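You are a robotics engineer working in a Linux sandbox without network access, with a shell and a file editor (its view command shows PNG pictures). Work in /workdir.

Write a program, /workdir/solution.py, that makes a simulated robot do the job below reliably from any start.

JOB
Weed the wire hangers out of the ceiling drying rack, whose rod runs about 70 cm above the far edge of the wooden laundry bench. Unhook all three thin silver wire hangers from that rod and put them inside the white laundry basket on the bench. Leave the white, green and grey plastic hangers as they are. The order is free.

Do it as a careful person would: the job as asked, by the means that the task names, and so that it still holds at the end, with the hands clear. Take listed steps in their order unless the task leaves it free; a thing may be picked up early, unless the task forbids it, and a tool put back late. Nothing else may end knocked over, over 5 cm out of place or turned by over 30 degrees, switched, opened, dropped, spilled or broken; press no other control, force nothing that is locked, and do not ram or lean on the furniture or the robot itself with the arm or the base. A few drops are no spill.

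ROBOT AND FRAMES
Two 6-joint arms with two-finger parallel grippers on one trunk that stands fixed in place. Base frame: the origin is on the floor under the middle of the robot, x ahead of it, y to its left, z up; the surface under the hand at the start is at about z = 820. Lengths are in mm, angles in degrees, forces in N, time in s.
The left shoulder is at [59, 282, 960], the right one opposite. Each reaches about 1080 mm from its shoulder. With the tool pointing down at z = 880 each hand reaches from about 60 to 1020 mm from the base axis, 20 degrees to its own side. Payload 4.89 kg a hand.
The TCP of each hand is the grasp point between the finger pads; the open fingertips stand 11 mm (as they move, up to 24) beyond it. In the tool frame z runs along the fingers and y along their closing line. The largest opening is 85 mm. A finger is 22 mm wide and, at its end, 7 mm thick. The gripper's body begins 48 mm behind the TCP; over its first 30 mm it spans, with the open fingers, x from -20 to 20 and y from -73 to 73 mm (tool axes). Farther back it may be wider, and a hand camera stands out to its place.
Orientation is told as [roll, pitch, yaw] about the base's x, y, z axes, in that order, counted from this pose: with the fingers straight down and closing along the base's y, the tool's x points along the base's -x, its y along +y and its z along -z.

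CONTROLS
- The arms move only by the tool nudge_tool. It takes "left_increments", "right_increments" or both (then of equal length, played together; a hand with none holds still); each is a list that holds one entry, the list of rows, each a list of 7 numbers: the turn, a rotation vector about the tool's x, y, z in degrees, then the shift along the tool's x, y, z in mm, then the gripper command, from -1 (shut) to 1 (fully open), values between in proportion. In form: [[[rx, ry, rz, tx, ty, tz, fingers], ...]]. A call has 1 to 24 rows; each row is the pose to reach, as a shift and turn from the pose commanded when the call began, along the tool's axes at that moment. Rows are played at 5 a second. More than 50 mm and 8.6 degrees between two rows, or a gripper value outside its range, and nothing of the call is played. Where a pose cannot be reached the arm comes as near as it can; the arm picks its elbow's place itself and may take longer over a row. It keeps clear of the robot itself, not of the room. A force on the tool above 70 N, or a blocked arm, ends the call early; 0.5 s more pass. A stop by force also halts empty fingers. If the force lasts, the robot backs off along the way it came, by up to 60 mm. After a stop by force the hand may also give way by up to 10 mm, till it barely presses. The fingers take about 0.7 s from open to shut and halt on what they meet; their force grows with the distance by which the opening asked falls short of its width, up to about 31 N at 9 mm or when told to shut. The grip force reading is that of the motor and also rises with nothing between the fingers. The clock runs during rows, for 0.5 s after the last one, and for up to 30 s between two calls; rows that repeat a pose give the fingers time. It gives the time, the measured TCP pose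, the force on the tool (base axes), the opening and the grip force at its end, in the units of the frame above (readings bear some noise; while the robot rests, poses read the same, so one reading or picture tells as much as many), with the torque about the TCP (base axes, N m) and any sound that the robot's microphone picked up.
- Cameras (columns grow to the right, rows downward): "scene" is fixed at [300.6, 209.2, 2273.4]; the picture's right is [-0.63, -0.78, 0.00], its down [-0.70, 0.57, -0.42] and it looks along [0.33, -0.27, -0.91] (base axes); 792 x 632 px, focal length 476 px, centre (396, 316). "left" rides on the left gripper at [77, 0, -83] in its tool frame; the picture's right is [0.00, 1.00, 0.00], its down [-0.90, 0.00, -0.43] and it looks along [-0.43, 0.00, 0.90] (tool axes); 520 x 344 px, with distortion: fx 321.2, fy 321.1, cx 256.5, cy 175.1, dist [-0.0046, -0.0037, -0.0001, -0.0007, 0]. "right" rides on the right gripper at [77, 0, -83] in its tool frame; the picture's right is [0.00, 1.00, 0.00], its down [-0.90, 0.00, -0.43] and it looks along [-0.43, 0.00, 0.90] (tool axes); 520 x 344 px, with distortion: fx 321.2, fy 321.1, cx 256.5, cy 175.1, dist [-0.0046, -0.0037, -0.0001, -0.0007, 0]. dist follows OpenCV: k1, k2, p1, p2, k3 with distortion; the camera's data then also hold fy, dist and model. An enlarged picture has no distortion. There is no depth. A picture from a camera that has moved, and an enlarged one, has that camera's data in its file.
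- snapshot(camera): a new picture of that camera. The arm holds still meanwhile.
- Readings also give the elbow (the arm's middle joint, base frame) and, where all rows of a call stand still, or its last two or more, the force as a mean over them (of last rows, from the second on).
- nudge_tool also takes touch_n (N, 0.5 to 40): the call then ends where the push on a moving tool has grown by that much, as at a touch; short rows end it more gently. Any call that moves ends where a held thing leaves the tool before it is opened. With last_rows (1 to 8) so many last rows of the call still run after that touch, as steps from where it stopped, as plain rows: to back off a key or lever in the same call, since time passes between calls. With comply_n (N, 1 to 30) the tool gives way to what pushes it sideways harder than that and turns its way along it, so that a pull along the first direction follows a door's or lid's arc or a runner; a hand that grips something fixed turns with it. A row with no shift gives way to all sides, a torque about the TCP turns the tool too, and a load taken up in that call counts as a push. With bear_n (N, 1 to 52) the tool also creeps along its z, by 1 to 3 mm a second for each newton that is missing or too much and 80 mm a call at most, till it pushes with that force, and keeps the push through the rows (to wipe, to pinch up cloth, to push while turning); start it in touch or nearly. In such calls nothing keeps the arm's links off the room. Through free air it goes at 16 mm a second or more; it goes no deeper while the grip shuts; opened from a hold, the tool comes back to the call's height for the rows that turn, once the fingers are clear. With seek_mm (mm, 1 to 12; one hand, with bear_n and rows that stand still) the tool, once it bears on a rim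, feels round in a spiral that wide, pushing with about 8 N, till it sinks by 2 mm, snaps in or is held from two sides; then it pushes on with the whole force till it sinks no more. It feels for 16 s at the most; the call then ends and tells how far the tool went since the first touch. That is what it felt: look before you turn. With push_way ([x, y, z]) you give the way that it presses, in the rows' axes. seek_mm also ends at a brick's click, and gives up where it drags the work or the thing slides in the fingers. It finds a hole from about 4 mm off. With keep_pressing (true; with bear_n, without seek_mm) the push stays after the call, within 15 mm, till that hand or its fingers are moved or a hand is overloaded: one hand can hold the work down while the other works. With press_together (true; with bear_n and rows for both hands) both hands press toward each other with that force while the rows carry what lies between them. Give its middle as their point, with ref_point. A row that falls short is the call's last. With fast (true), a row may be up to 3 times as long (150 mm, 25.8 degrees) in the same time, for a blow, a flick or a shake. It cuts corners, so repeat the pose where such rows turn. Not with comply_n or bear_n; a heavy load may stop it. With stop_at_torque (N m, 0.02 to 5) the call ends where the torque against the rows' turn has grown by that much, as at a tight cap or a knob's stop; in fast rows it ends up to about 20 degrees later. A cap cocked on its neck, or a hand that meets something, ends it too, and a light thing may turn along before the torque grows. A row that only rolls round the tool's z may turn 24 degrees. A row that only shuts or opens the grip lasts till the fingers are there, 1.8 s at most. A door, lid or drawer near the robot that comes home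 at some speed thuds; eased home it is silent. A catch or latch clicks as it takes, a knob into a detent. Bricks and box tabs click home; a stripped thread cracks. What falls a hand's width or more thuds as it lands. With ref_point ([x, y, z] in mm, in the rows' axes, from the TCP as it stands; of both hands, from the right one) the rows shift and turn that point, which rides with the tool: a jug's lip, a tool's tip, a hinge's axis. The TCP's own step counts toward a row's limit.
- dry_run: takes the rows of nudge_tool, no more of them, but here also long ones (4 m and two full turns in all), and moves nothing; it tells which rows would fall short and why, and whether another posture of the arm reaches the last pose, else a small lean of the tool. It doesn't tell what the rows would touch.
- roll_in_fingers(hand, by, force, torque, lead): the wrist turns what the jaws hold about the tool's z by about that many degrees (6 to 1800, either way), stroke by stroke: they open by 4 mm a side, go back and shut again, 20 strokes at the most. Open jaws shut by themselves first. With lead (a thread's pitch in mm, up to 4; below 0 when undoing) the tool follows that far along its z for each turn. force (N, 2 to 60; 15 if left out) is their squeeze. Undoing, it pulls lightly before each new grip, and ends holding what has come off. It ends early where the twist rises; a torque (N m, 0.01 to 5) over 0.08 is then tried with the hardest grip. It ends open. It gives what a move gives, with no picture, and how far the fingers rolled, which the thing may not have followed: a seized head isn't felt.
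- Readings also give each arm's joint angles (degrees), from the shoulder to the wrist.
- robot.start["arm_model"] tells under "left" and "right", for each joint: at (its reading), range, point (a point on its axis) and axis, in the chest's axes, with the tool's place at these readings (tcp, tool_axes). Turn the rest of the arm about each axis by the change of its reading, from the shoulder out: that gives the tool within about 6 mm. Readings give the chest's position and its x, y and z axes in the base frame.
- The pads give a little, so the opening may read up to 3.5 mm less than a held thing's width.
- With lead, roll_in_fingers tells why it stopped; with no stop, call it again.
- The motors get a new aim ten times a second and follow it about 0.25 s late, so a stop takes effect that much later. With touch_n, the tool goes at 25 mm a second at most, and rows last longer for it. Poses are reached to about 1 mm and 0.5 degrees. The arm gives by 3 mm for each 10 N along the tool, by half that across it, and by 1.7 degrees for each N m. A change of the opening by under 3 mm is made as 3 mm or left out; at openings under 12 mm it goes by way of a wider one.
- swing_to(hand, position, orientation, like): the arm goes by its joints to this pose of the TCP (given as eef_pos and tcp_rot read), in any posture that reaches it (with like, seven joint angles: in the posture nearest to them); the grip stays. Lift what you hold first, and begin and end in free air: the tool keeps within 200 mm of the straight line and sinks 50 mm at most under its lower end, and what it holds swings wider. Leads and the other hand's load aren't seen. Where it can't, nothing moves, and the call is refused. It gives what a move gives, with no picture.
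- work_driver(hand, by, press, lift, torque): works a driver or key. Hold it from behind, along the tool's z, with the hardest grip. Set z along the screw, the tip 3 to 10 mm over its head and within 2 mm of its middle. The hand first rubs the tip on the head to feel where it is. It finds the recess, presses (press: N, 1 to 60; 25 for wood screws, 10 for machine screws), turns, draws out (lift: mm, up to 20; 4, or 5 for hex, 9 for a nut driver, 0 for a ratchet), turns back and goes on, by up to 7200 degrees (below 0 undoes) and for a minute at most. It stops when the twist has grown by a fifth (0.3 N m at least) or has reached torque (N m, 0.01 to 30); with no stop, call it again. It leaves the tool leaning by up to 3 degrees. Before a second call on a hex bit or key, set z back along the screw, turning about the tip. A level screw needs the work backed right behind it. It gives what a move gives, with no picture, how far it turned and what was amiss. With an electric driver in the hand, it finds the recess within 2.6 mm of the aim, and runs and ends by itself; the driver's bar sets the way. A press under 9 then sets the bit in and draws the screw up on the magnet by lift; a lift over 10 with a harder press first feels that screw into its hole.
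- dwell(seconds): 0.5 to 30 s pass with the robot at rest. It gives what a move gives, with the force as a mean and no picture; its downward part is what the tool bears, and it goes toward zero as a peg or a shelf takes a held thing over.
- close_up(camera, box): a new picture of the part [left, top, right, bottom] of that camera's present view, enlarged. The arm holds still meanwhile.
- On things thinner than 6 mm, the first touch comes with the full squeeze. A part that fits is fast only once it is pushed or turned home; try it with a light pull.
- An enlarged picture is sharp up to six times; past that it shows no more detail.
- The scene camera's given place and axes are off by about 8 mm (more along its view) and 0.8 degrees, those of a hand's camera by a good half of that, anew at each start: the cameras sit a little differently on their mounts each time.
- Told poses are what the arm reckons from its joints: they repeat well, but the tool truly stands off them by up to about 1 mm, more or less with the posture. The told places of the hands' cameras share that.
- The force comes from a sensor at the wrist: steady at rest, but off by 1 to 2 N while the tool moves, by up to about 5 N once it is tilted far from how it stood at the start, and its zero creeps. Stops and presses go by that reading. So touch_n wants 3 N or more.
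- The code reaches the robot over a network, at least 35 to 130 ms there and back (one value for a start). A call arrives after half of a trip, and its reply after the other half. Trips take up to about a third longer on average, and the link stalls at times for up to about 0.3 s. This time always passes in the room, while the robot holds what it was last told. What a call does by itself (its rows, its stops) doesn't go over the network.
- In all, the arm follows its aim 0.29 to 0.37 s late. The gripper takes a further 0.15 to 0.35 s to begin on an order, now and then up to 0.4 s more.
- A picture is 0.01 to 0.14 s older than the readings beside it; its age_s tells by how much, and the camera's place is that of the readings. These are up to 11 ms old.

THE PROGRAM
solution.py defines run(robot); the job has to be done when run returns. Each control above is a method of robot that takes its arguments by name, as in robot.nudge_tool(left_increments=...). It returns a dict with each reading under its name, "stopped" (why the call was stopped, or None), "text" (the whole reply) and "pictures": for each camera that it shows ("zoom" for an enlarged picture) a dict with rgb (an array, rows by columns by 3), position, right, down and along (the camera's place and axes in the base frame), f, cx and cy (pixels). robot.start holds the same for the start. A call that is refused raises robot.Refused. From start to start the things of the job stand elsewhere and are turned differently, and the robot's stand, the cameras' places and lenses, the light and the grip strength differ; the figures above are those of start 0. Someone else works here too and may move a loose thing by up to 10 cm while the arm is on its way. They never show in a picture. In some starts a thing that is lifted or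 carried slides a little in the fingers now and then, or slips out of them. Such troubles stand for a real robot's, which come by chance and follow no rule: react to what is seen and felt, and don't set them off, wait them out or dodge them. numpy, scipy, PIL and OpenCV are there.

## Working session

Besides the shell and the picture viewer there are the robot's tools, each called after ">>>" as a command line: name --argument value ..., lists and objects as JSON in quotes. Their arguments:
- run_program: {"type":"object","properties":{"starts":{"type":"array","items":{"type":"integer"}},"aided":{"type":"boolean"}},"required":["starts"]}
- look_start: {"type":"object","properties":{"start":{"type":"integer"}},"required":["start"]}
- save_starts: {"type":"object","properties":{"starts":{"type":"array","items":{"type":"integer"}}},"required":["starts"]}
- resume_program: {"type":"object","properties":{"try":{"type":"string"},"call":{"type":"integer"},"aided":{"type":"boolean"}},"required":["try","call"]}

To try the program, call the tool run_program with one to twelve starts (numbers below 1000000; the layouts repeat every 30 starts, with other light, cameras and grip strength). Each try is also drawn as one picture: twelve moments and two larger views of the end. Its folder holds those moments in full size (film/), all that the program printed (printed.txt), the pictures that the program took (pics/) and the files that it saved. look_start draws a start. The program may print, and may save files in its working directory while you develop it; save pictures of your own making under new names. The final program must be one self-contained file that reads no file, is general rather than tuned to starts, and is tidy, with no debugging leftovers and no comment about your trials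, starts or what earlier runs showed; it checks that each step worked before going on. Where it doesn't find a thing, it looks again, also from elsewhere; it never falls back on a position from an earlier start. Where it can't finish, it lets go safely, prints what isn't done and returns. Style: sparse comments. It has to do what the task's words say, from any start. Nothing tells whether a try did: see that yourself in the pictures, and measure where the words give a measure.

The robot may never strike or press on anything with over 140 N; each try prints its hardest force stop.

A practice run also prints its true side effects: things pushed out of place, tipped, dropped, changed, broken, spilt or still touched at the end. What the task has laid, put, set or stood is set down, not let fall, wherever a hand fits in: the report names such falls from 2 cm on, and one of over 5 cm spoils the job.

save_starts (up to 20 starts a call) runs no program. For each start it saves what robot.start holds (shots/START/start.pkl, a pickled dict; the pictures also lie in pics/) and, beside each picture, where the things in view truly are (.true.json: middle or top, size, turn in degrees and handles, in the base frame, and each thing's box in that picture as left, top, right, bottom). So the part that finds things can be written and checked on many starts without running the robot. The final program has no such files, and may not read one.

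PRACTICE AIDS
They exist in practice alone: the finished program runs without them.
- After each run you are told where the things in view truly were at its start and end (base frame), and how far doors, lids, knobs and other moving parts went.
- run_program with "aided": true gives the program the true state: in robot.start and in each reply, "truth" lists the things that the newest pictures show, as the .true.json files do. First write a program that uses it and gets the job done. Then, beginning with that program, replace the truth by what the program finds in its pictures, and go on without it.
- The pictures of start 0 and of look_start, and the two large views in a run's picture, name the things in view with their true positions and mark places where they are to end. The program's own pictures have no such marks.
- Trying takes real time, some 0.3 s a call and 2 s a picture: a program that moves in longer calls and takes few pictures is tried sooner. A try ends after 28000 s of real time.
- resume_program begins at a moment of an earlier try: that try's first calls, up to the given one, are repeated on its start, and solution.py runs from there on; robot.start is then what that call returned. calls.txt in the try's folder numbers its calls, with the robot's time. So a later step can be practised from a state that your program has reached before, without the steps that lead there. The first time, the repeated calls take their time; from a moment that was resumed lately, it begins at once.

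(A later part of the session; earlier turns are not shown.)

View /tmp/m148.png

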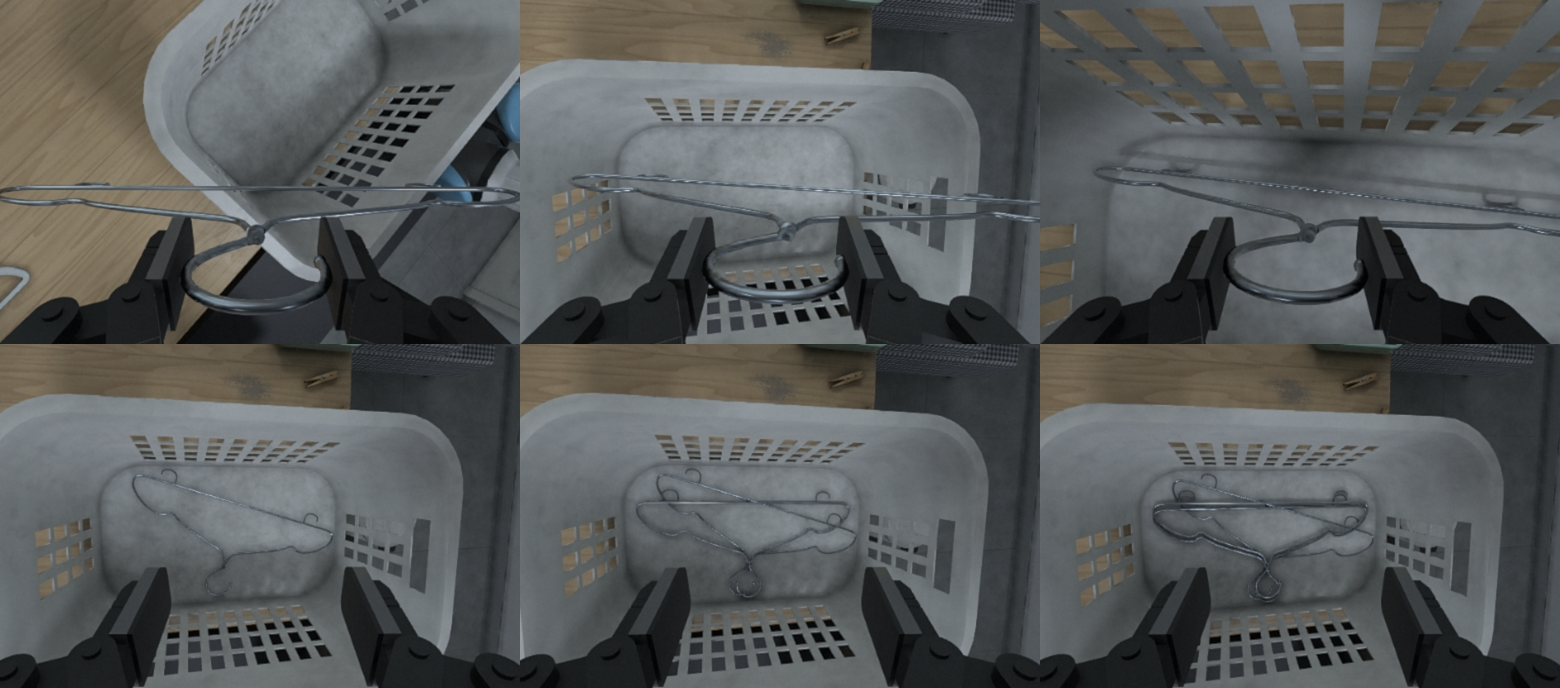

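>>> run_program --starts '[154,155,156,158,159,160,162,163,164,165,166,167]'

```text
start 154: the program ran to its end; ended at 332 s after 140 calls; force stops 0; side effects: none; picture: runs/038_start154/film.png
truly, at the start (base frame, mm): wire hanger middle [940.0, -197.0, 1409.0], turned 4.0 degrees; laundry basket middle [358.0, -160.0, 955.0], turned -90.0 degrees; wire hanger middle [940.0, -110.0, 1409.0], turned 163.0 degrees; wire hanger middle [940.0, -41.0, 1409.0], turned -17.0 degrees; clothes peg middle [692.0, -281.0, 825.0], turned -70.0 degrees; peg jaw middle [700.0, -283.0, 825.0], turned to -0.0 degrees (shut 0.0, open 16.0)
truly, at the end (base frame, mm): wire hanger middle [385.0, -173.0, 826.0], turned -85.0 degrees; laundry basket middle [358.0, -160.0, 955.0], turned -90.0 degrees; wire hanger middle [381.0, -162.0, 830.0], turned 93.0 degrees; wire hanger middle [367.0, -168.0, 834.0], turned -84.0 degrees
truly, parts that move: peg jaw turns from 0 (shut) to 16 (open) degrees: -0 at the start, -0 to -0 on the way, -0 at the end; right rack extension slides from -190 (shut) to 120 (open) mm: 0 at the start, 0 to 0 on the way, 0 at the end; sock clip turns from 0 (shut) to 30 (open) degrees: -0 at the start, -0 to -0 on the way, -0 at the end; sock clip turns from 0 (shut) to 30 (open) degrees: -0 at the start, -0 to -0 on the way, -0 at the end; sock clip turns from 0 (shut) to 30 (open) degrees: -0 at the start, -0 to -0 on the way, -0 at the end; peg jaw turns from 0 (shut) to 16 (open) degrees: -0 at the start, -0 to -0 on the way, -0 at the end; peg jaw turns from 0 (shut) to 16 (open) degrees: -0 at the start, -0 to -0 on the way, -0 at the end; peg jaw turns from 0 (shut) to 16 (open) degrees: -0 at the start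, -0 to -0 on the way, -0 at the end
Done: all 3 wire hangers lie in the basket.

start 155: the program ran to its end; ended at 387 s after 150 calls; force stops 0; side effects: none; picture: runs/038_start155/film.png
truly, at the start (base frame, mm): wire hanger middle [940.0, -297.0, 1409.0], turned 4.0 degrees; laundry basket middle [356.0, -250.0, 955.0], turned -90.0 degrees; wire hanger middle [940.0, -211.0, 1409.0], turned 163.0 degrees; wire hanger middle [940.0, -141.0, 1409.0], turned -17.0 degrees; plastic hanger middle [940.0, 289.0, 1410.0], turned -176.0 degrees
truly, at the end (base frame, mm): wire hanger middle [333.0, -252.0, 826.0], turned 89.0 degrees; laundry basket middle [356.0, -250.0, 955.0], turned -90.0 degrees; wire hanger middle [334.0, -253.0, 830.0], turned -91.0 degrees; wire hanger middle [345.0, -254.0, 834.0], turned 90.0 degrees
truly, parts that move: right rack extension slides from -190 (shut) to 120 (open) mm: 0 at the start, 0 to 0 on the way, 0 at the end; peg jaw turns from 0 (shut) to 16 (open) degrees: -0 at the start, -0 to -0 on the way, -0 at the end; peg jaw turns from 0 (shut) to 16 (open) degrees: -0 at the start, -0 to -0 on the way, -0 at the end; peg jaw turns from 0 (shut) to 16 (open) degrees: -0 at the start, -0 to -0 on the way, -0 at the end; peg jaw turns from 0 (shut) to 16 (open) degrees: -0 at the start, -0 to -0 on the way, -0 at the end; peg jaw turns from 0 (shut) to 16 (open) degrees: -0 at the start, -0 to -0 on the way, -0 at the end; peg jaw turns from 0 (shut) to 16 (open) degrees: -0 at the start, -0 to -0 on the way, -0 at the end; peg jaw turns from 0 (shut) to 16 (open) degrees: -0 at the start, -0 to -0 on the way, -0 at the end
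Done: all 3 wire hangers lie in the basket.

start 156: the program ran to its end; ended at 334 s after 138 calls; force stops 0; side effects: none; picture: runs/038_start156/film.png
truly, at the start (base frame, mm): wire hanger middle [940.0, -297.0, 1409.0], turned 4.0 degrees; laundry basket middle [380.0, -164.0, 955.0], turned -90.0 degrees; wire hanger middle [940.0, -210.0, 1409.0], turned 163.0 degrees; wire hanger middle [940.0, -141.0, 1409.0], turned -17.0 degrees; plastic hanger middle [940.0, 289.0, 1410.0], turned -175.0 degrees
truly, at the end (base frame, mm): wire hanger middle [403.0, -172.0, 826.0], turned -86.0 degrees; laundry basket middle [380.0, -164.0, 955.0], turned -90.0 degrees; wire hanger middle [403.0, -163.0, 830.0], turned 93.0 degrees; wire hanger middle [390.0, -171.0, 834.0], turned -85.0 degrees
truly, parts that move: right rack extension slides from -190 (shut) to 120 (open) mm: 0 at the start, 0 to 0 on the way, 0 at the end; sock clip turns from 0 (shut) to 30 (open) degrees: -0 at the start, -0 to -0 on the way, -0 at the end; sock clip turns from 0 (shut) to 30 (open) degrees: -0 at the start, -0 to -0 on the way, -0 at the end; sock clip turns from 0 (shut) to 30 (open) degrees: -0 at the start, -0 to -0 on the way, -0 at the end; peg jaw turns from 0 (shut) to 16 (open) degrees: -0 at the start, -0 to -0 on the way, -0 at the end; peg jaw turns from 0 (shut) to 16 (open) degrees: -0 at the start, -0 to -0 on the way, -0 at the end; peg jaw turns from 0 (shut) to 16 (open) degrees: -0 at the start, -0 to -0 on the way, -0 at the end; peg jaw turns from 0 (shut) to 16 (open) degrees: -0 at the start, -0 to -0 on the way, -0 at the end
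Done: all 3 wire hangers lie in the basket.

start 158: the program ran to its end; ended at 381 s after 148 calls; force stops 0; side effects: none; picture: runs/038_start158/film.png
truly, at the start (base frame, mm): wire hanger middle [940.0, -297.0, 1409.0], turned 4.0 degrees; laundry basket middle [380.0, -213.0, 955.0], turned -90.0 degrees; wire hanger middle [940.0, -210.0, 1409.0], turned 163.0 degrees; wire hanger middle [940.0, -141.0, 1409.0], turned -17.0 degrees; plastic hanger middle [940.0, 289.0, 1410.0], turned -175.0 degrees
truly, at the end (base frame, mm): wire hanger middle [354.0, -209.0, 826.0], turned 92.0 degrees; laundry basket middle [380.0, -213.0, 955.0], turned -90.0 degrees; wire hanger middle [360.0, -218.0, 830.0], turned -92.0 degrees; wire hanger middle [370.0, -213.0, 834.0], turned 88.0 degrees
truly, parts that move: right rack extension slides from -190 (shut) to 120 (open) mm: 0 at the start, 0 to 0 on the way, 0 at the end; sock clip turns from 0 (shut) to 30 (open) degrees: -0 at the start, -0 to -0 on the way, -0 at the end; sock clip turns from 0 (shut) to 30 (open) degrees: -0 at the start, -0 to -0 on the way, -0 at the end; sock clip turns from 0 (shut) to 30 (open) degrees: -0 at the start, -0 to -0 on the way, -0 at the end; peg jaw turns from 0 (shut) to 16 (open) degrees: -0 at the start, -0 to -0 on the way, -0 at the end; peg jaw turns from 0 (shut) to 16 (open) degrees: -0 at the start, -0 to -0 on the way, -0 at the end; peg jaw turns from 0 (shut) to 16 (open) degrees: -0 at the start, -0 to -0 on the way, -0 at the end; peg jaw turns from 0 (shut) to 16 (open) degrees: -0 at the start, -0 to -0 on the way, -0 at the end
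Done: all 3 wire hangers lie in the basket.

start 159: the program ran to its end; ended at 330 s after 141 calls; force stops 0; side effects: none; picture: runs/038_start159/film.png
truly, at the start (base frame, mm): wire hanger middle [940.0, -197.0, 1409.0], turned 4.0 degrees; laundry basket middle [380.0, -89.0, 955.0], turned -90.0 degrees; wire hanger middle [940.0, -110.0, 1409.0], turned 163.0 degrees; wire hanger middle [940.0, -41.0, 1409.0], turned -17.0 degrees; peg jaw middle [615.0, -331.0, 825.0], turned to -0.0 degrees (shut 0.0, open 16.0); clothes peg middle [609.0, -337.0, 825.0], turned -15.0 degrees; clothes peg middle [692.0, -290.0, 825.0], turned -70.0 degrees; peg jaw middle [700.0, -292.0, 825.0], turned to -0.0 degrees (shut 0.0, open 16.0)
truly, at the end (base frame, mm): wire hanger middle [402.0, -95.0, 826.0], turned -85.0 degrees; laundry basket middle [380.0, -89.0, 955.0], turned -90.0 degrees; wire hanger middle [398.0, -88.0, 830.0], turned 92.0 degrees; wire hanger middle [389.0, -89.0, 834.0], turned -88.0 degrees
truly, parts that move: peg jaw turns from 0 (shut) to 16 (open) degrees: -0 at the start, -0 to -0 on the way, -0 at the end; peg jaw turns from 0 (shut) to 16 (open) degrees: -0 at the start, -0 to -0 on the way, -0 at the end; right rack extension slides from -190 (shut) to 120 (open) mm: 0 at the start, 0 to 0 on the way, 0 at the end; sock clip turns from 0 (shut) to 30 (open) degrees: -0 at the start, -0 to -0 on the way, -0 at the end; sock clip turns from 0 (shut) to 30 (open) degrees: -0 at the start, -0 to -0 on the way, -0 at the end; sock clip turns from 0 (shut) to 30 (open) degrees: -0 at the start, -0 to -0 on the way, -0 at the end; peg jaw turns from 0 (shut) to 16 (open) degrees: -0 at the start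, -0 to -0 on the way, -0 at the end; peg jaw turns from 0 (shut) to 16 (open) degrees: -0 at the start, -0 to -0 on the way, -0 at the end
Done: all 3 wire hangers lie in the basket.

start 160: the program ran to its end; ended at 379 s after 149 calls; force stops 0; side effects: none; picture: runs/038_start160/film.png
truly, at the start (base frame, mm): wire hanger middle [940.0, -297.0, 1409.0], turned 4.0 degrees; laundry basket middle [344.0, -250.0, 955.0], turned -90.0 degrees; wire hanger middle [940.0, -210.0, 1409.0], turned 163.0 degrees; wire hanger middle [940.0, -141.0, 1409.0], turned -17.0 degrees; plastic hanger middle [940.0, 289.0, 1410.0], turned -175.0 degrees
truly, at the end (base frame, mm): wire hanger middle [318.0, -242.0, 826.0], turned 90.0 degrees; laundry basket middle [344.0, -250.0, 955.0], turned -90.0 degrees; wire hanger middle [324.0, -247.0, 830.0], turned -91.0 degrees; wire hanger middle [334.0, -247.0, 834.0], turned 90.0 degrees
truly, parts that move: right rack extension slides from -190 (shut) to 120 (open) mm: 0 at the start, 0 to 0 on the way, 0 at the end; peg jaw turns from 0 (shut) to 16 (open) degrees: -0 at the start, -0 to -0 on the way, -0 at the end; peg jaw turns from 0 (shut) to 16 (open) degrees: -0 at the start, -0 to -0 on the way, -0 at the end; peg jaw turns from 0 (shut) to 16 (open) degrees: -0 at the start, -0 to -0 on the way, -0 at the end; peg jaw turns from 0 (shut) to 16 (open) degrees: -0 at the start, -0 to -0 on the way, -0 at the end; peg jaw turns from 0 (shut) to 16 (open) degrees: -0 at the start, -0 to -0 on the way, -0 at the end; peg jaw turns from 0 (shut) to 16 (open) degrees: -0 at the start, -0 to -0 on the way, -0 at the end; drying rack slides from 0 (shut) to 850 (open) mm: -0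 at the start, -0 to -0 on the way, -0 at the end
Done: all 3 wire hangers lie in the basket.

start 162: the program ran to its end; ended at 331 s after 142 calls; force stops 0; side effects: none; picture: runs/038_start162/film.png
truly, at the start (base frame, mm): wire hanger middle [940.0, -197.0, 1409.0], turned 4.0 degrees; laundry basket middle [374.0, 107.0, 955.0], turned -91.0 degrees; wire hanger middle [940.0, -110.0, 1409.0], turned 163.0 degrees; wire hanger middle [940.0, -41.0, 1409.0], turned -17.0 degrees; clothes peg middle [609.0, -227.0, 825.0], turned -15.0 degrees; peg jaw middle [615.0, -221.0, 825.0], turned to -0.0 degrees (shut 0.0, open 16.0)
truly, at the end (base frame, mm): wire hanger middle [395.0, 109.0, 826.0], turned -92.0 degrees; laundry basket middle [374.0, 107.0, 955.0], turned -91.0 degrees; wire hanger middle [392.0, 111.0, 830.0], turned 89.0 degrees; wire hanger middle [384.0, 111.0, 834.0], turned -93.0 degrees
truly, parts that move: peg jaw turns from 0 (shut) to 16 (open) degrees: -0 at the start, -0 to -0 on the way, -0 at the end; right rack extension slides from -190 (shut) to 120 (open) mm: 0 at the start, 0 to 0 on the way, 0 at the end; peg jaw turns from 0 (shut) to 16 (open) degrees: -0 at the start, -0 to -0 on the way, -0 at the end; peg jaw turns from 0 (shut) to 16 (open) degrees: -0 at the start, -0 to -0 on the way, -0 at the end; peg jaw turns from 0 (shut) to 16 (open) degrees: -0 at the start, -0 to -0 on the way, -0 at the end; peg jaw turns from 0 (shut) to 16 (open) degrees: -0 at the start, -0 to -0 on the way, -0 at the end; peg jaw turns from 0 (shut) to 16 (open) degrees: -0 at the start, -0 to -0 on the way, -0 at the end; drying rack slides from 0 (shut) to 850 (open) mm: -0 at the start,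 -0 to -0 on the way, -0 at the end
Done: all 3 wire hangers lie in the basket.

start 163: the program ran to its end; ended at 361 s after 149 calls; force stops 0; side effects: none; picture: runs/038_start163/film.png
truly, at the start (base frame, mm): wire hanger middle [940.0, -297.0, 1409.0], turned 4.0 degrees; laundry basket middle [380.0, -176.0, 955.0], turned -90.0 degrees; wire hanger middle [940.0, -210.0, 1409.0], turned 163.0 degrees; wire hanger middle [940.0, -141.0, 1409.0], turned -17.0 degrees; plastic hanger middle [940.0, 289.0, 1410.0], turned -175.0 degrees
truly, at the end (base frame, mm): wire hanger middle [355.0, -172.0, 826.0], turned 89.0 degrees; laundry basket middle [380.0, -176.0, 955.0], turned -90.0 degrees; wire hanger middle [358.0, -176.0, 830.0], turned -92.0 degrees; wire hanger middle [370.0, -177.0, 834.0], turned 89.0 degrees
truly, parts that move: right rack extension slides from -190 (shut) to 120 (open) mm: 0 at the start, 0 to 0 on the way, 0 at the end; peg jaw turns from 0 (shut) to 16 (open) degrees: -0 at the start, -0 to -0 on the way, -0 at the end; peg jaw turns from 0 (shut) to 16 (open) degrees: -0 at the start, -0 to -0 on the way, -0 at the end; peg jaw turns from 0 (shut) to 16 (open) degrees: -0 at the start, -0 to -0 on the way, -0 at the end; peg jaw turns from 0 (shut) to 16 (open) degrees: -0 at the start, -0 to -0 on the way, -0 at the end; peg jaw turns from 0 (shut) to 16 (open) degrees: -0 at the start, -0 to -0 on the way, -0 at the end; peg jaw turns from 0 (shut) to 16 (open) degrees: -0 at the start, -0 to -0 on the way, -0 at the end; peg jaw turns from 0 (shut) to 16 (open) degrees: -0 at the start, -0 to -0 on the way, -0 at the end
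Done: all 3 wire hangers lie in the basket.

start 164: the program ran to its end; ended at 372 s after 150 calls; force stops 0; side effects: basket was pushed out of place; picture: runs/038_start164/film.png
truly, at the start (base frame, mm): wire hanger middle [940.0, -397.0, 1409.0], turned 4.0 degrees; laundry basket middle [380.0, -201.0, 955.0], turned -90.0 degrees; wire hanger middle [940.0, -310.0, 1409.0], turned 163.0 degrees; wire hanger middle [940.0, -241.0, 1409.0], turned -17.0 degrees; plastic hanger middle [592.0, 415.0, 823.0], turned -90.0 degrees; peg jaw middle [615.0, -443.0, 825.0], turned to -0.0 degrees (shut 0.0, open 16.0); sponge middle [300.0, 300.0, 836.0]; clothes peg middle [609.0, -449.0, 825.0], turned -15.0 degrees
truly, at the end (base frame, mm): wire hanger middle [314.0, -268.0, 826.0], turned 111.0 degrees; laundry basket middle [334.0, -256.0, 955.0], turned -69.0 degrees; wire hanger middle [359.0, -241.0, 830.0], turned -43.0 degrees; wire hanger middle [320.0, -256.0, 834.0], turned 116.0 degrees
truly, parts that move: peg jaw turns from 0 (shut) to 16 (open) degrees: -0 at the start, -0 to -0 on the way, -0 at the end; right rack extension slides from -190 (shut) to 120 (open) mm: 0 at the start, 0 to 0 on the way, 0 at the end; peg jaw turns from 0 (shut) to 16 (open) degrees: -0 at the start, -0 to -0 on the way, -0 at the end; peg jaw turns from 0 (shut) to 16 (open) degrees: -0 at the start, -0 to -0 on the way, -0 at the end; peg jaw turns from 0 (shut) to 16 (open) degrees: -0 at the start, -0 to -0 on the way, -0 at the end; peg jaw turns from 0 (shut) to 16 (open) degrees: -0 at the start, -0 to -0 on the way, -0 at the end; peg jaw turns from 0 (shut) to 16 (open) degrees: -0 at the start, -0 to -0 on the way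, -0 at the end; drying rack slides from 0 (shut) to 850 (open) mm: -0 at the start, -0 to -0 on the way, -0 at the end
Done: all 3 wire hangers lie in the basket.

start 165: the program ran to its end; ended at 344 s after 141 calls; force stops 0; side effects: none; picture: runs/038_start165/film.png
truly, at the start (base frame, mm): wire hanger middle [940.0, -297.0, 1409.0], turned 4.0 degrees; laundry basket middle [336.0, -110.0, 955.0], turned 92.0 degrees; wire hanger middle [940.0, -210.0, 1409.0], turned 163.0 degrees; wire hanger middle [940.0, -141.0, 1409.0], turned -17.0 degrees; clothes peg middle [692.0, -293.0, 825.0], turned -70.0 degrees; peg jaw middle [700.0, -295.0, 825.0], turned to -0.0 degrees (shut 0.0, open 16.0); peg jaw middle [615.0, -334.0, 825.0], turned to -0.0 degrees (shut 0.0, open 16.0); clothes peg middle [609.0, -340.0, 825.0], turned -15.0 degrees; peg tray middle [810.0, -277.0, 842.0], turned -90.0 degrees; clothes peg middle [803.0, -268.0, 829.0], turned 0.0 degrees; peg jaw middle [808.0, -261.0, 829.0], turned to -0.0 degrees (shut 0.0, open 16.0); peg jaw middle [814.0, -285.0, 829.0], turned to -0.0 degrees (shut 0.0, open 16.0); clothes peg middle [810.0, -292.0, 829.0], turned -2.0 degrees; clothes peg middle [803.0, -221.0, 829.0], turned -2.0 degrees; peg jaw middle [813.0, -332.0, 829.0], turned to -0.0 degrees (shut 0.0, open 16.0); peg jaw middle [818.0, -308.0, 829.0], turned to -0.0 degrees (shut 0.0, open 16.0)
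truly, at the end (base frame, mm): wire hanger middle [360.0, -112.0, 826.0], turned -87.0 degrees; laundry basket middle [336.0, -110.0, 955.0], turned 91.0 degrees; wire hanger middle [358.0, -110.0, 830.0], turned 92.0 degrees; wire hanger middle [348.0, -110.0, 834.0], turned -89.0 degrees
truly, parts that move: peg jaw turns from 0 (shut) to 16 (open) degrees: -0 at the start, -0 to -0 on the way, -0 at the end; peg jaw turns from 0 (shut) to 16 (open) degrees: -0 at the start, -0 to -0 on the way, -0 at the end; peg jaw turns from 0 (shut) to 16 (open) degrees: -0 at the start, -0 to -0 on the way, -0 at the end; peg jaw turns from 0 (shut) to 16 (open) degrees: -0 at the start, -0 to -0 on the way, -0 at the end; peg jaw turns from 0 (shut) to 16 (open) degrees: -0 at the start, -0 to -0 on the way, -0 at the end; peg jaw turns from 0 (shut) to 16 (open) degrees: -0 at the start, -0 to -0 on the way, -0 at the end; right rack extension slides from -190 (shut) to 120 (open) mm: 0 at the start, 0 to 0 on the way, 0 at the end; peg jaw turns from 0 (shut) to 16 (open) degrees: -0 at the start, -0 to -0 on the way, -0 at the end
Done: all 3 wire hangers lie in the basket.

start 166: the program ran to its end; ended at 367 s after 150 calls; force stops 0; side effects: none; picture: runs/038_start166/film.png
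truly, at the start (base frame, mm): wire hanger middle [940.0, -397.0, 1409.0], turned 4.0 degrees; laundry basket middle [380.0, -195.0, 955.0], turned -90.0 degrees; wire hanger middle [940.0, -311.0, 1409.0], turned 163.0 degrees; wire hanger middle [940.0, -241.0, 1409.0], turned -17.0 degrees; plastic hanger middle [592.0, 415.0, 823.0], turned -90.0 degrees; plastic hanger middle [940.0, 289.0, 1410.0], turned 3.0 degrees; sponge middle [300.0, 300.0, 836.0]
truly, at the end (base frame, mm): wire hanger middle [356.0, -192.0, 826.0], turned 90.0 degrees; laundry basket middle [380.0, -195.0, 955.0], turned -90.0 degrees; wire hanger middle [358.0, -191.0, 830.0], turned -90.0 degrees; wire hanger middle [368.0, -194.0, 834.0], turned 91.0 degrees
truly, parts that move: right rack extension slides from -190 (shut) to 120 (open) mm: 0 at the start, 0 to 0 on the way, 0 at the end; sock clip turns from 0 (shut) to 30 (open) degrees: -0 at the start, -0 to -0 on the way, -0 at the end; sock clip turns from 0 (shut) to 30 (open) degrees: -0 at the start, -0 to -0 on the way, -0 at the end; sock clip turns from 0 (shut) to 30 (open) degrees: -0 at the start, -0 to -0 on the way, -0 at the end; peg jaw turns from 0 (shut) to 16 (open) degrees: -0 at the start, -0 to -0 on the way, -0 at the end; peg jaw turns from 0 (shut) to 16 (open) degrees: -0 at the start, -0 to -0 on the way, -0 at the end; peg jaw turns from 0 (shut) to 16 (open) degrees: -0 at the start, -0 to -0 on the way, -0 at the end; peg jaw turns from 0 (shut) to 16 (open) degrees: -0 at the start, -0 to -0 on the way, -0 at the end
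Done: all 3 wire hangers lie in the basket.

start 167: the program ran to its end; ended at 346 s after 148 calls; force stops 0; side effects: none; picture: runs/038_start167/film.png
truly, at the start (base frame, mm): wire hanger middle [940.0, -197.0, 1409.0], turned 4.0 degrees; laundry basket middle [407.0, -154.0, 955.0], turned -92.0 degrees; wire hanger middle [940.0, -110.0, 1409.0], turned 163.0 degrees; wire hanger middle [940.0, -41.0, 1409.0], turned -17.0 degrees; peg jaw middle [652.0, -392.0, 825.0], turned to -0.0 degrees (shut 0.0, open 16.0); clothes peg middle [646.0, -398.0, 825.0], turned -15.0 degrees
truly, at the end (base frame, mm): wire hanger middle [430.0, -163.0, 826.0], turned -87.0 degrees; laundry basket middle [407.0, -154.0, 955.0], turned -92.0 degrees; wire hanger middle [426.0, -154.0, 830.0], turned 90.0 degrees; wire hanger middle [415.0, -163.0, 834.0], turned -88.0 degrees
truly, parts that move: peg jaw turns from 0 (shut) to 16 (open) degrees: -0 at the start, -0 to -0 on the way, -0 at the end; right rack extension slides from -190 (shut) to 120 (open) mm: 0 at the start, 0 to 0 on the way, 0 at the end; peg jaw turns from 0 (shut) to 16 (open) degrees: -0 at the start, -0 to -0 on the way, -0 at the end; peg jaw turns from 0 (shut) to 16 (open) degrees: -0 at the start, -0 to -0 on the way, -0 at the end; peg jaw turns from 0 (shut) to 16 (open) degrees: -0 at the start, -0 to -0 on the way, -0 at the end; peg jaw turns from 0 (shut) to 16 (open) degrees: -0 at the start, -0 to -0 on the way, -0 at the end; peg jaw turns from 0 (shut) to 16 (open) degrees: -0 at the start, -0 to -0 on the way, -0 at the end; peg jaw turns from 0 (shut) to 16 (open) degrees: -0 at the start, -0 to -0 on the way, -0 at the end
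Done: all 3 wire hangers lie in the basket.
```

View /workdir/runs/038_start164/film.png

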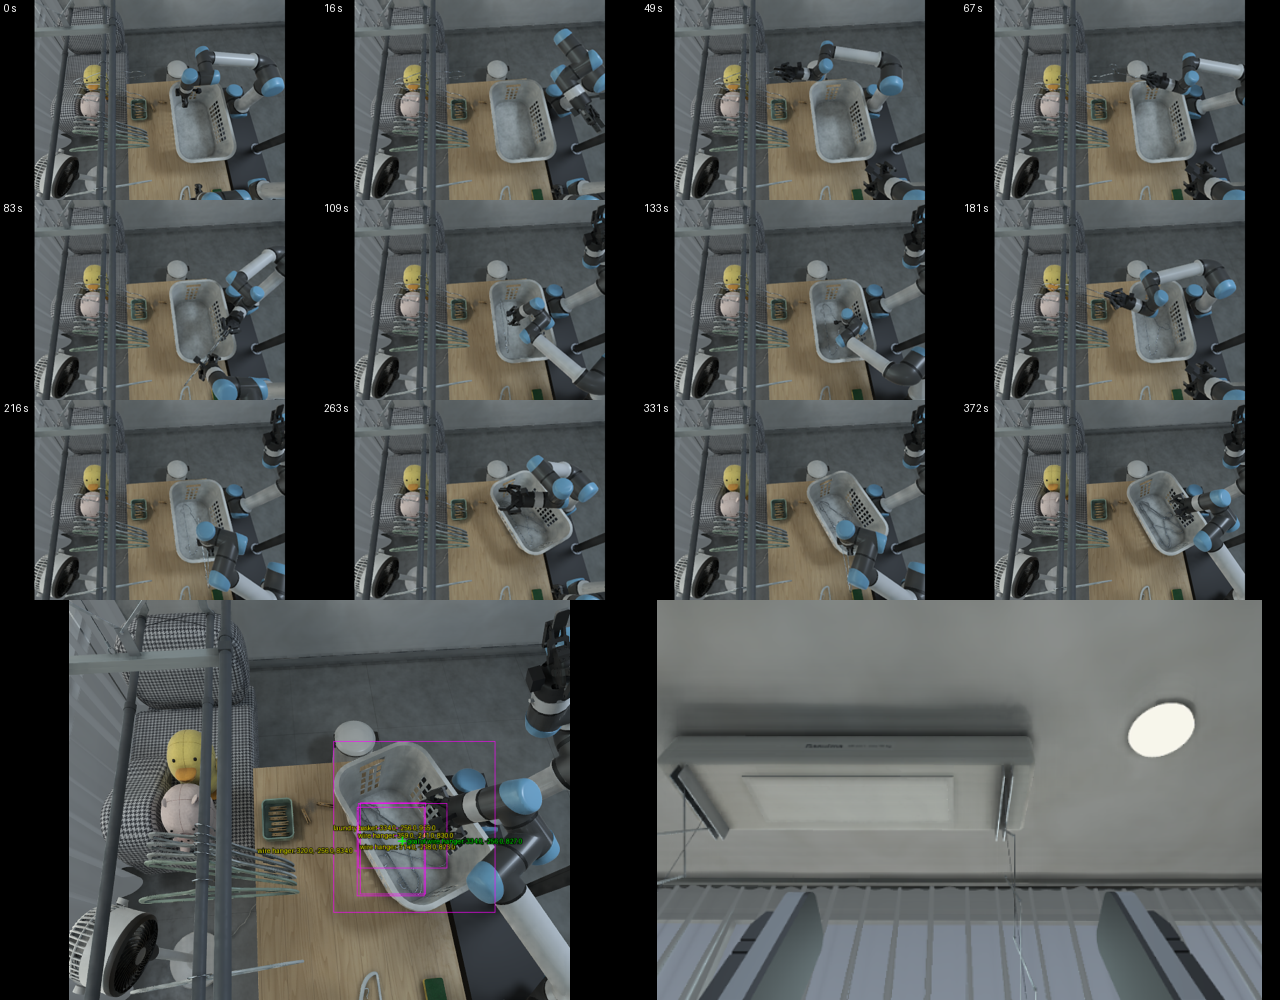

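```bash
cd /workdir && cat runs/038_start164/printed.txt; sed 's/ s nudge_tool/n/; s/ s snapshot/S/; s/ s dwell/D/' runs/038_start164/calls.txt | tr '\n' ';'; echo; ls runs/038_start164/pics | grep png | sed 's/.png//' | tr '\n' ' '; cat dev.py; cat sum.sh; cat u11.py
```

```text
Done: all 3 wire hangers lie in the basket.
1 2.8n;2 2.8S;3 5.3n;4 5.4S;5 5.5S;6 10.2n;7 15.8n;8 21.2n;9 24.9n;10 25.0S;11 26.7n;12 26.8S;13 28.6n;14 28.6S;15 42.6n;16 44.1n;17 44.2S;18 46.4n;19 48.9n;20 50.6n;21 56.1n;22 61.6n;23 64.5n;24 67.3n;25 72.6n;26 73.7n;27 73.8S;28 74.9n;29 75.0S;30 77.8n;31 77.8S;32 79.2n;33 79.3S;34 80.8n;35 83.4n;36 84.9n;37 86.2n;38 90.0n;39 90.1S;40 96.5n;41 102.0n;42 104.5n;43 104.5S;44 108.9n;45 113.7n;46 113.8S;47 115.4n;48 121.1n;49 121.2S;50 123.7n;51 126.8n;52 132.9n;53 134.4n;54 135.5n;55 138.6n;56 138.7S;57 145.7n;58 146.8n;59 150.1n;60 150.2S;61 151.9n;62 152.0S;63 153.7n;64 153.8S;65 167.5n;66 169.0n;67 169.0S;68 171.3n;69 173.8n;70 175.5n;71 181.0n;72 184.7n;73 187.5n;74 192.2n;75 193.3n;76 193.3S;77 194.5n;78 194.5S;79 197.4n;80 197.5S;81 198.8n;82 198.8S;83 200.3n;84 202.6n;85 204.1n;86 205.5n;87 209.6n;88 209.7S;89 216.2n;90 221.7n;91 224.2n;92 224.3S;93 232.6n;94 237.4n;95 237.5S;96 241.3n;97 244.4n;98 247.0n;99 248.1n;100 250.6n;101 250.6S;102 258.1n;103 259.2n;104 262.8n;105 262.9S;106 264.6n;107 264.6S;108 266.4n;109 266.4S;110 279.4n;111 280.9n;112 280.9S;113 282.5n;114 285.0n;115 286.7n;116 292.2n;117 297.7n;118 300.6n;119 303.4n;120 307.9n;121 309.0n;122 309.0S;123 310.2n;124 310.2S;125 313.1n;126 313.2S;127 314.5n;128 314.6S;129 315.9n;130 318.2n;131 319.7n;132 321.0n;133 324.7n;134 324.8S;135 331.1n;136 336.6n;137 338.9n;138 338.9S;139 343.4n;140 343.4S;141 348.5n;142 353.9n;143 354.0S;144 356.9n;145 360.0n;146 366.2n;147 367.9n;148 369.0n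;149 372.3n;150 372.3S;
000_left 000_right 000_scene 002_right 005_left 006_scene 013_right 016_right 018_right 022_right 037_left 039_left 042_left 044_left 052_left 058_left 062_left 066_left 075_left 080_right 082_right 085_right 089_right 100_left 102_left 104_left 106_left 113_left 118_left 122_left 129_left 134_right 136_right 138_right 142_right 153_left 155_left 157_left 160_left 166_left 171_left 173_left 177_left 185_left 

import pickle, traceback
np.set_printoptions(precision=1, suppress=True, linewidth=200, legacy='1.25')
LOG, TXT, LAST = [], [], {}
def note(*a, H=None, B=None):
    t = LAST.get('truth'); a = list(a)
    if t and H is not None:
        c = apply(H, [(0, 0, 83)])[0]; w = [x for x in t if x['name'] == 'wire hanger']
        if w:
            x = min(w, key=lambda x: np.linalg.norm(x['centre'] - c))
            a += ['err', (x['centre'] - c) @ H[:3, :3], round((x['yaw'] - bearings(H)[3] + 90) % 180 - 90, 1), x['tilt'], x['foot_top_z']]
    elif H is not None: a += [bearings(H)]
    if B is not None:
        w = [x for x in t or [] if 'laundry' in x['name']]
        a += ['err', w[0]['centre'][:2] - B[:2, 3], round((w[0]['yaw'] - bearings(B)[3] + 90) % 180 - 90, 1)] if w else [bearings(B)[[0, 1, 3]]]
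    LOG.append(dict(tag=a[0], args=a[1:], H=H, B=B))
    TXT.append(f"{LAST.get('n', 0):3} {LAST.get('time_s', 0):6.1f} " + ' '.join(map(str, a)))
class Spy:
    def __init__(s, r): s.r = r; s.start = r.start; s.Refused = r.Refused
    def __getattr__(s, k):
        def f(**kw):
            r = getattr(s.r, k)(**kw)
            LAST['n'] = LAST.get('n', 0) + 1; LAST.update({k: v for k, v in r.items() if k.startswith(('left', 'right', 'time'))})
            if r.get('pictures'):
                LAST['truth'] = r.get('truth')
                for c, p in r['pictures'].items():
                    p = dict(p); p['png'] = cv2.imencode('.png', p.pop('rgb'))[1]
                    LOG.append(dict(tag='pic', cam=c, pic=p, truth=r.get('truth'), n=LAST['n'], r={k: v for k, v in LAST.items() if k.startswith(('left', 'right'))}))
            ex = [l[:110] for l in r['text'].split('\n') if any(w in l for w in ('heard', 'sound', 'leant', 'leaves', 'left the', 'slid'))]
            if ex: note('!!', ex)
            return r
        return f
real_run = run
def run(robot):
    LOG.append(dict(tag='start', start=dict(robot.start))); LAST['truth'] = robot.start.get('truth')
    try: real_run(Spy(robot))
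    except Exception: print(traceback.format_exc()[-900:])
    finally:
        pickle.dump(LOG, open('log.pkl', 'wb')); open('log.txt', 'w').write('\n'.join(TXT) + '\n')
#!/bin/sh
for d in /workdir/runs/$1_start*; do echo "== $d"; grep -h -E "${2:-!!|route gap|short right|short left [^s]|free}" $d/log.txt | cut -c1-170; done
from lib import *
import sys
for s in sys.argv[2:]:
    l=load(sys.argv[1],s);last=None
    print('==',s)
    for e in l:
        if e['tag']=='pic' and e['truth']:
            b=[x for x in e['truth'] if 'laundry' in x['name']]
            if b:
                c=(tuple(b[0]['centre'][:2]),b[0]['yaw'])
                if c!=last: print(e['n'],e['cam'],c, 'prev n',pn if last else None)
                last=c;pn=e['n']
```

```bash
cd /workdir && python -c "
from PIL import Image
n=['106','113','118','122','129','185']
im=Image.new('RGB',(1560,688))
for k,s in enumerate(n): im.paste(Image.open(f'runs/038_start164/pics/{s}_left.png'),(520*(k%3),344*(k//3)))
im.save('/tmp/m164.png')"; cat lib.py; cat ed.py; cat runs/038_start164/pics/122_left.json; grep -n DBG p?.py | cut -c1-200
```

```text
from dat import *
import time
exec(''.join(open(f).read() for f in ('p1.py','p2.py','p3.py','p4.py')))
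def note(*a,**k): print('   ',*a)
def draw(v,items,z=2,box=None):
    im=cv2.resize(np.clip(v.rgb*min(2,130/v.rgb.mean()),0,255).astype('u1'),None,fx=z,fy=z,interpolation=cv2.INTER_CUBIC)
    for (sh,T),c in zip(items,[(255,0,0),(0,255,0),(255,255,0),(0,255,255)]*5):
        for p in v.project(apply(T,sh.points))[0]:
            if abs(p).max()<3000: cv2.circle(im,tuple(np.round((p+.5)*z-.5).astype(int).tolist()),1,c,-1)
    return im if box is None else im[box[1]*z:box[3]*z,box[0]*z:box[2]*z]
class Rb:
    def __init__(s,st): s.start=st
def mount_of(l,side): return Arm(Rb(l[0]['start']),side).mount
def wires(t): return sorted([x for x in t if x['name']=='wire hanger'],key=lambda x:x['centre'][1])
def err(H,t):
    c=apply(H,[(0,0,83)])[0];w=wires(t)
    if not w: return None
    x=min(w,key=lambda x:np.linalg.norm(x['centre']-c));return (x['centre']-c)@H[:3,:3]
def load(run,s):
    l=pickle.load(open(f'runs/{run}_start{s}/log.pkl','rb'))
    for e in l:
        if e['tag']=='pic': e['pic']['rgb']=cv2.imdecode(e['pic'].pop('png'),1)
    return l
def pic(l,n): return [e for e in l if e['tag']=='pic' and e['n']==n][0]
def tbasket(l):
    b=[x for x in l[0]['start']['truth'] if 'laundry' in x['name']][0];return shift(*b['centre'][:2])@turn(Z,b['yaw'])
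NAMES=sum([[n]*k for n,k in zip('sh up el fo w1 w2 w3 body cam tip'.split(),(4,30,4,18,7,6,8,3,2,2))],[])
def arm_at(l,n,side):
    A=Arm(Rb(l[0]['start']),side);A.read(pic(l,n)['r']);return A
def sub(f,a,b,n=1):
    s=open(f).read(); assert s.count(a)>=1,(f,a); open(f,'w').write(s.replace(a,b) if n==0 else s.replace(a,b,n))
def between(f,a,b,new):
    s=open(f).read(); i=s.index(a); j=s.index(b,i) if b else len(s); open(f,'w').write(s[:i]+new+s[j:])
{"position": [488.3, -192.7, 1132.2], "right": [-0.0721, -0.9905, 0.1174], "down": [-0.9973, 0.0708, -0.0151], "along": [0.0066, -0.1182, -0.9929], "f": 321.2, "cx": 256.5, "cy": 175.1, "fy": 321.1, "dist": [-0.0046, -0.0037, -0.0001, -0.0007, 0], "model": "radial", "age_s": 0.04}p2.py:30:            if not reply["stopped"] and mm > 5: note("settle", self.side, round(mm), self.q, [l for l in reply["text"].split("\n") if "row" in l])  #DBG
p2.py:32:                note("short", self.side, str(reply["stopped"])[:62], round(mm), round(deg), reply[self.side + "_contact_force"])  #DBG
p3.py:41:        self.rgb = rgb  #DBG
p3.py:209:    note("rod", rod, [(round(H[1, 3]), round(s, 2)) for s, H in zip(scores, fits)])  #DBG
p3.py:214:            note("neck", round(vote, 2), H=H)  #DBG
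p3.py:226:    note("free", round(best_fit([view], FRAME, guesses, (0, 2, 0, 5, 2, 5))[0], 2))  #DBG
p4.py:101:        if best[0] < 12: note("route gap", arm.side, best[0], wanted)  #DBG
p4.py:149:                    dbg = {**(dbg if len(plans) > 1 else {}), tried: (round(gap), how)}  #DBG
p4.py:151:                note("landing", round(skew, 1), round(twist, 1), spot is foot, round(max(plans, key=first)[1], 1), dbg[max(plans, key=first)[1]])  #DBG
p4.py:165:        note("swivel", gap, angle)  #DBG
p4.py:178:        note("retreat", [round(max(w[0], -99)) for w in ways])  #DBG
p4.py:205:                plans[-1][1].dbg = (foot[:2, 1], np.array([gap_in, gap_down, along, bearings(entry)[4], *_, wrist]))  #DBG
p4.py:208:        note("lay", *max(plans, key=first)[1].dbg)  #DBG
p4.py:228:                note("meeting", bearings(H), round(_), q)  #DBG
p5.py:38:            note("basket search", np.round(np.array(scores) * 100), B=fits[np.argmax(scores)])  #DBG
p5.py:49:        note("basket check", np.round(np.array(scores) * 100), B=fits[np.argmax(scores)])  #DBG
p5.py:89:        arm.look(); note("grip", arm.width, H=hanger.pose)  #DBG
p5.py:113:        note("pre", round(score, 2), H=hanger.pose)  #DBG
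p5.py:137:        note("meet", round(score, 2), round(max(gap, -99)), difference(self.meeting, H), H=H)  #DBG
p5.py:150:        note("near", H=H)  #DBG
p5.py:170:        note("hold", arm.width, round(score, 2), difference(arm.tool @ inv(hook_grip()) @ pose(RING), H @ pose(RING)), H=H)  #DBG
p5.py:181:            note("carry", round(max(gap, -99)), len(way))  #DBG
p5.py:201:            note("down", round(planned), "rise", round(rise))  #DBG
p5.py:210:        note("squared", np.round(self.check_hold()[0] * self.hook, 1))  #DBG
p5.py:221:        arm.look(); note("flat", round(arm.tool[2, 3] - FLOOR_Z), arm.width, [(x['tilt'], x['foot_top_z']) for x in LAST['truth'] or [] if x['name'] == 'wire hanger'])  #DBG
p5.py:270:            note("!! setback", str(trouble))  #DBG
```

View /tmp/m164.png

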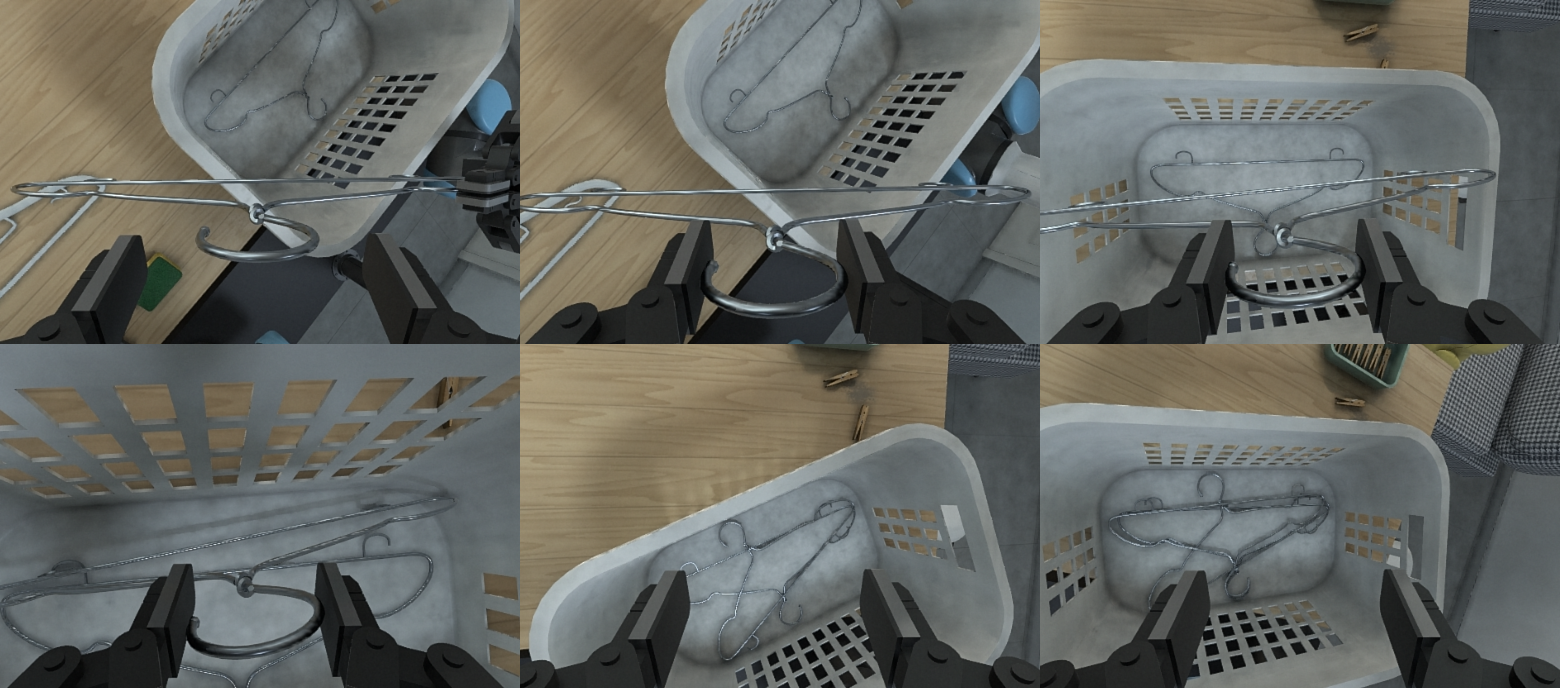

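```bash
cd /workdir && cat > solution.py <<'E'
def run(robot):
    print(robot.start["stopped"])
    print("\n".join(l for l in robot.start["text"].split("\n") if not l.startswith(("right", "chest"))))
    robot.snapshot(camera="left")
    robot.snapshot(camera="scene")
E
```

```text
(no output)
```

>>> resume_program --try "038_start164" --call 96

```text
start 164: the program ran to its end; ended at 242 s after 2 calls; force stops 0; side effects: wire hanger is still touched; picture: runs/039_start164/film.png
truly, at the start (base frame, mm): wire hanger middle [940.0, -397.0, 1409.0], turned 4.0 degrees; laundry basket middle [380.0, -201.0, 955.0], turned -90.0 degrees; wire hanger middle [940.0, -310.0, 1409.0], turned 163.0 degrees; wire hanger middle [940.0, -241.0, 1409.0], turned -17.0 degrees; plastic hanger middle [592.0, 415.0, 823.0], turned -90.0 degrees; peg jaw middle [615.0, -443.0, 825.0], turned to -0.0 degrees (shut 0.0, open 16.0); sponge middle [300.0, 300.0, 836.0]; clothes peg middle [609.0, -449.0, 825.0], turned -15.0 degrees
truly, at the end (base frame, mm): wire hanger middle [355.0, -202.0, 828.0], turned 88.0 degrees; laundry basket middle [380.0, -201.0, 955.0], turned -90.0 degrees; wire hanger middle [405.0, -221.0, 956.0], turned -47.0 degrees; wire hanger middle [940.0, -241.0, 1409.0], turned -17.0 degrees; peg jaw middle [615.0, -443.0, 825.0], turned to -0.0 degrees (shut 0.0, open 16.0); clothes peg middle [609.0, -449.0, 825.0], turned -15.0 degrees; clothes peg middle [692.0, -402.0, 825.0], turned -70.0 degrees; peg jaw middle [700.0, -404.0, 825.0], turned to -0.0 degrees (shut 0.0, open 16.0); peg jaw middle [808.0, -323.0, 829.0], turned to -0.0 degrees (shut 0.0, open 16.0); clothes peg middle [803.0, -330.0, 829.0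], turned -2.0 degrees; peg jaw middle [808.0, -370.0, 829.0], turned to -0.0 degrees (shut 0.0, open 16.0); peg jaw middle [819.0, -347.0, 829.0], turned to -0.0 degrees (shut 0.0, open 16.0); clothes peg middle [803.0, -377.0, 829.0], turned 0.0 degrees; clothes peg middle [815.0, -354.0, 829.0], turned 1.0 degrees; peg tray middle [810.0, -386.0, 842.0], turned -90.0 degrees; peg jaw middle [814.0, -394.0, 829.0], turned to -0.0 degrees (shut 0.0, open 16.0)
truly, parts that move: peg jaw turns from 0 (shut) to 16 (open) degrees: -0 at the start, -0 to -0 on the way, -0 at the end; right rack extension slides from -190 (shut) to 120 (open) mm: 0 at the start, 0 to 0 on the way, 0 at the end; peg jaw turns from 0 (shut) to 16 (open) degrees: -0 at the start, -0 to -0 on the way, -0 at the end; peg jaw turns from 0 (shut) to 16 (open) degrees: -0 at the start, -0 to -0 on the way, -0 at the end; peg jaw turns from 0 (shut) to 16 (open) degrees: -0 at the start, -0 to -0 on the way, -0 at the end; peg jaw turns from 0 (shut) to 16 (open) degrees: -0 at the start, -0 to -0 on the way, -0 at the end; peg jaw turns from 0 (shut) to 16 (open) degrees: -0 at the start, -0 to -0 on the way, -0 at the end; peg jaw turns from 0 (shut) to 16 (open) degrees: -0 at the start, -0 to -0 on the way, -0 at the end
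None
time_s: 241.3
left_eef_pos: [456.5, -206.2, 1027.1]
left_tcp_rot: [-4.5, 25.7, 174.3]
left_contact_force: [1.9, -0.9, 2.3]
left_moment: [-0.61, -0.04, -0.49]
left_grip_width: 41.2
left_gripper_force: 21.8
left_joint angles: [54.3, 29.8, 0.0, 76.2, 120.2, 112.1, -133.1]
left_elbow: [178.1, 244.0, 1329.1]
left joints allow a turn about the tool's z of: [40.0, -300.0]
```

>>> resume_program --try "038_start164" --call 97

```text
start 164: the program ran to its end; ended at 245 s after 2 calls; force stops 0; side effects: basket was pushed out of place; wire hanger is still touched; picture: runs/040_start164/film.png
truly, at the start (base frame, mm): wire hanger middle [940.0, -397.0, 1409.0], turned 4.0 degrees; laundry basket middle [380.0, -201.0, 955.0], turned -90.0 degrees; wire hanger middle [940.0, -310.0, 1409.0], turned 163.0 degrees; wire hanger middle [940.0, -241.0, 1409.0], turned -17.0 degrees; plastic hanger middle [592.0, 415.0, 823.0], turned -90.0 degrees; peg jaw middle [615.0, -443.0, 825.0], turned to -0.0 degrees (shut 0.0, open 16.0); sponge middle [300.0, 300.0, 836.0]; clothes peg middle [609.0, -449.0, 825.0], turned -15.0 degrees
truly, at the end (base frame, mm): wire hanger middle [291.0, -268.0, 826.0], turned 112.0 degrees; laundry basket middle [307.0, -257.0, 955.0], turned -67.0 degrees; wire hanger middle [331.0, -253.0, 916.0], turned -29.0 degrees; wire hanger middle [940.0, -241.0, 1409.0], turned -17.0 degrees; peg jaw middle [615.0, -443.0, 825.0], turned to -0.0 degrees (shut 0.0, open 16.0); clothes peg middle [609.0, -449.0, 825.0], turned -15.0 degrees; clothes peg middle [692.0, -402.0, 825.0], turned -70.0 degrees; peg jaw middle [700.0, -404.0, 825.0], turned to -0.0 degrees (shut 0.0, open 16.0)
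truly, parts that move: peg jaw turns from 0 (shut) to 16 (open) degrees: -0 at the start, -0 to -0 on the way, -0 at the end; peg jaw turns from 0 (shut) to 16 (open) degrees: -0 at the start, -0 to -0 on the way, -0 at the end; peg jaw turns from 0 (shut) to 16 (open) degrees: -0 at the start, -0 to -0 on the way, -0 at the end; peg jaw turns from 0 (shut) to 16 (open) degrees: -0 at the start, -0 to -0 on the way, -0 at the end; peg jaw turns from 0 (shut) to 16 (open) degrees: -0 at the start, -0 to -0 on the way, -0 at the end; peg jaw turns from 0 (shut) to 16 (open) degrees: -0 at the start, -0 to -0 on the way, -0 at the end
None
time_s: 244.4
left_eef_pos: [352.9, -217.7, 974.6]
left_tcp_rot: [-1.5, 8.7, -178.3]
left_contact_force: [1.9, 2.0, 6.8]
left_moment: [-0.39, 0.02, -0.2]
left_grip_width: 37.2
left_gripper_force: 14.9
left_joint angles: [57.2, 29.4, 0.0, 78.7, 111.4, 98.2, -121.2]
left_elbow: [167.1, 241.0, 1330.1]
left joints allow a turn about the tool's z of: [50.0, -290.0]
```

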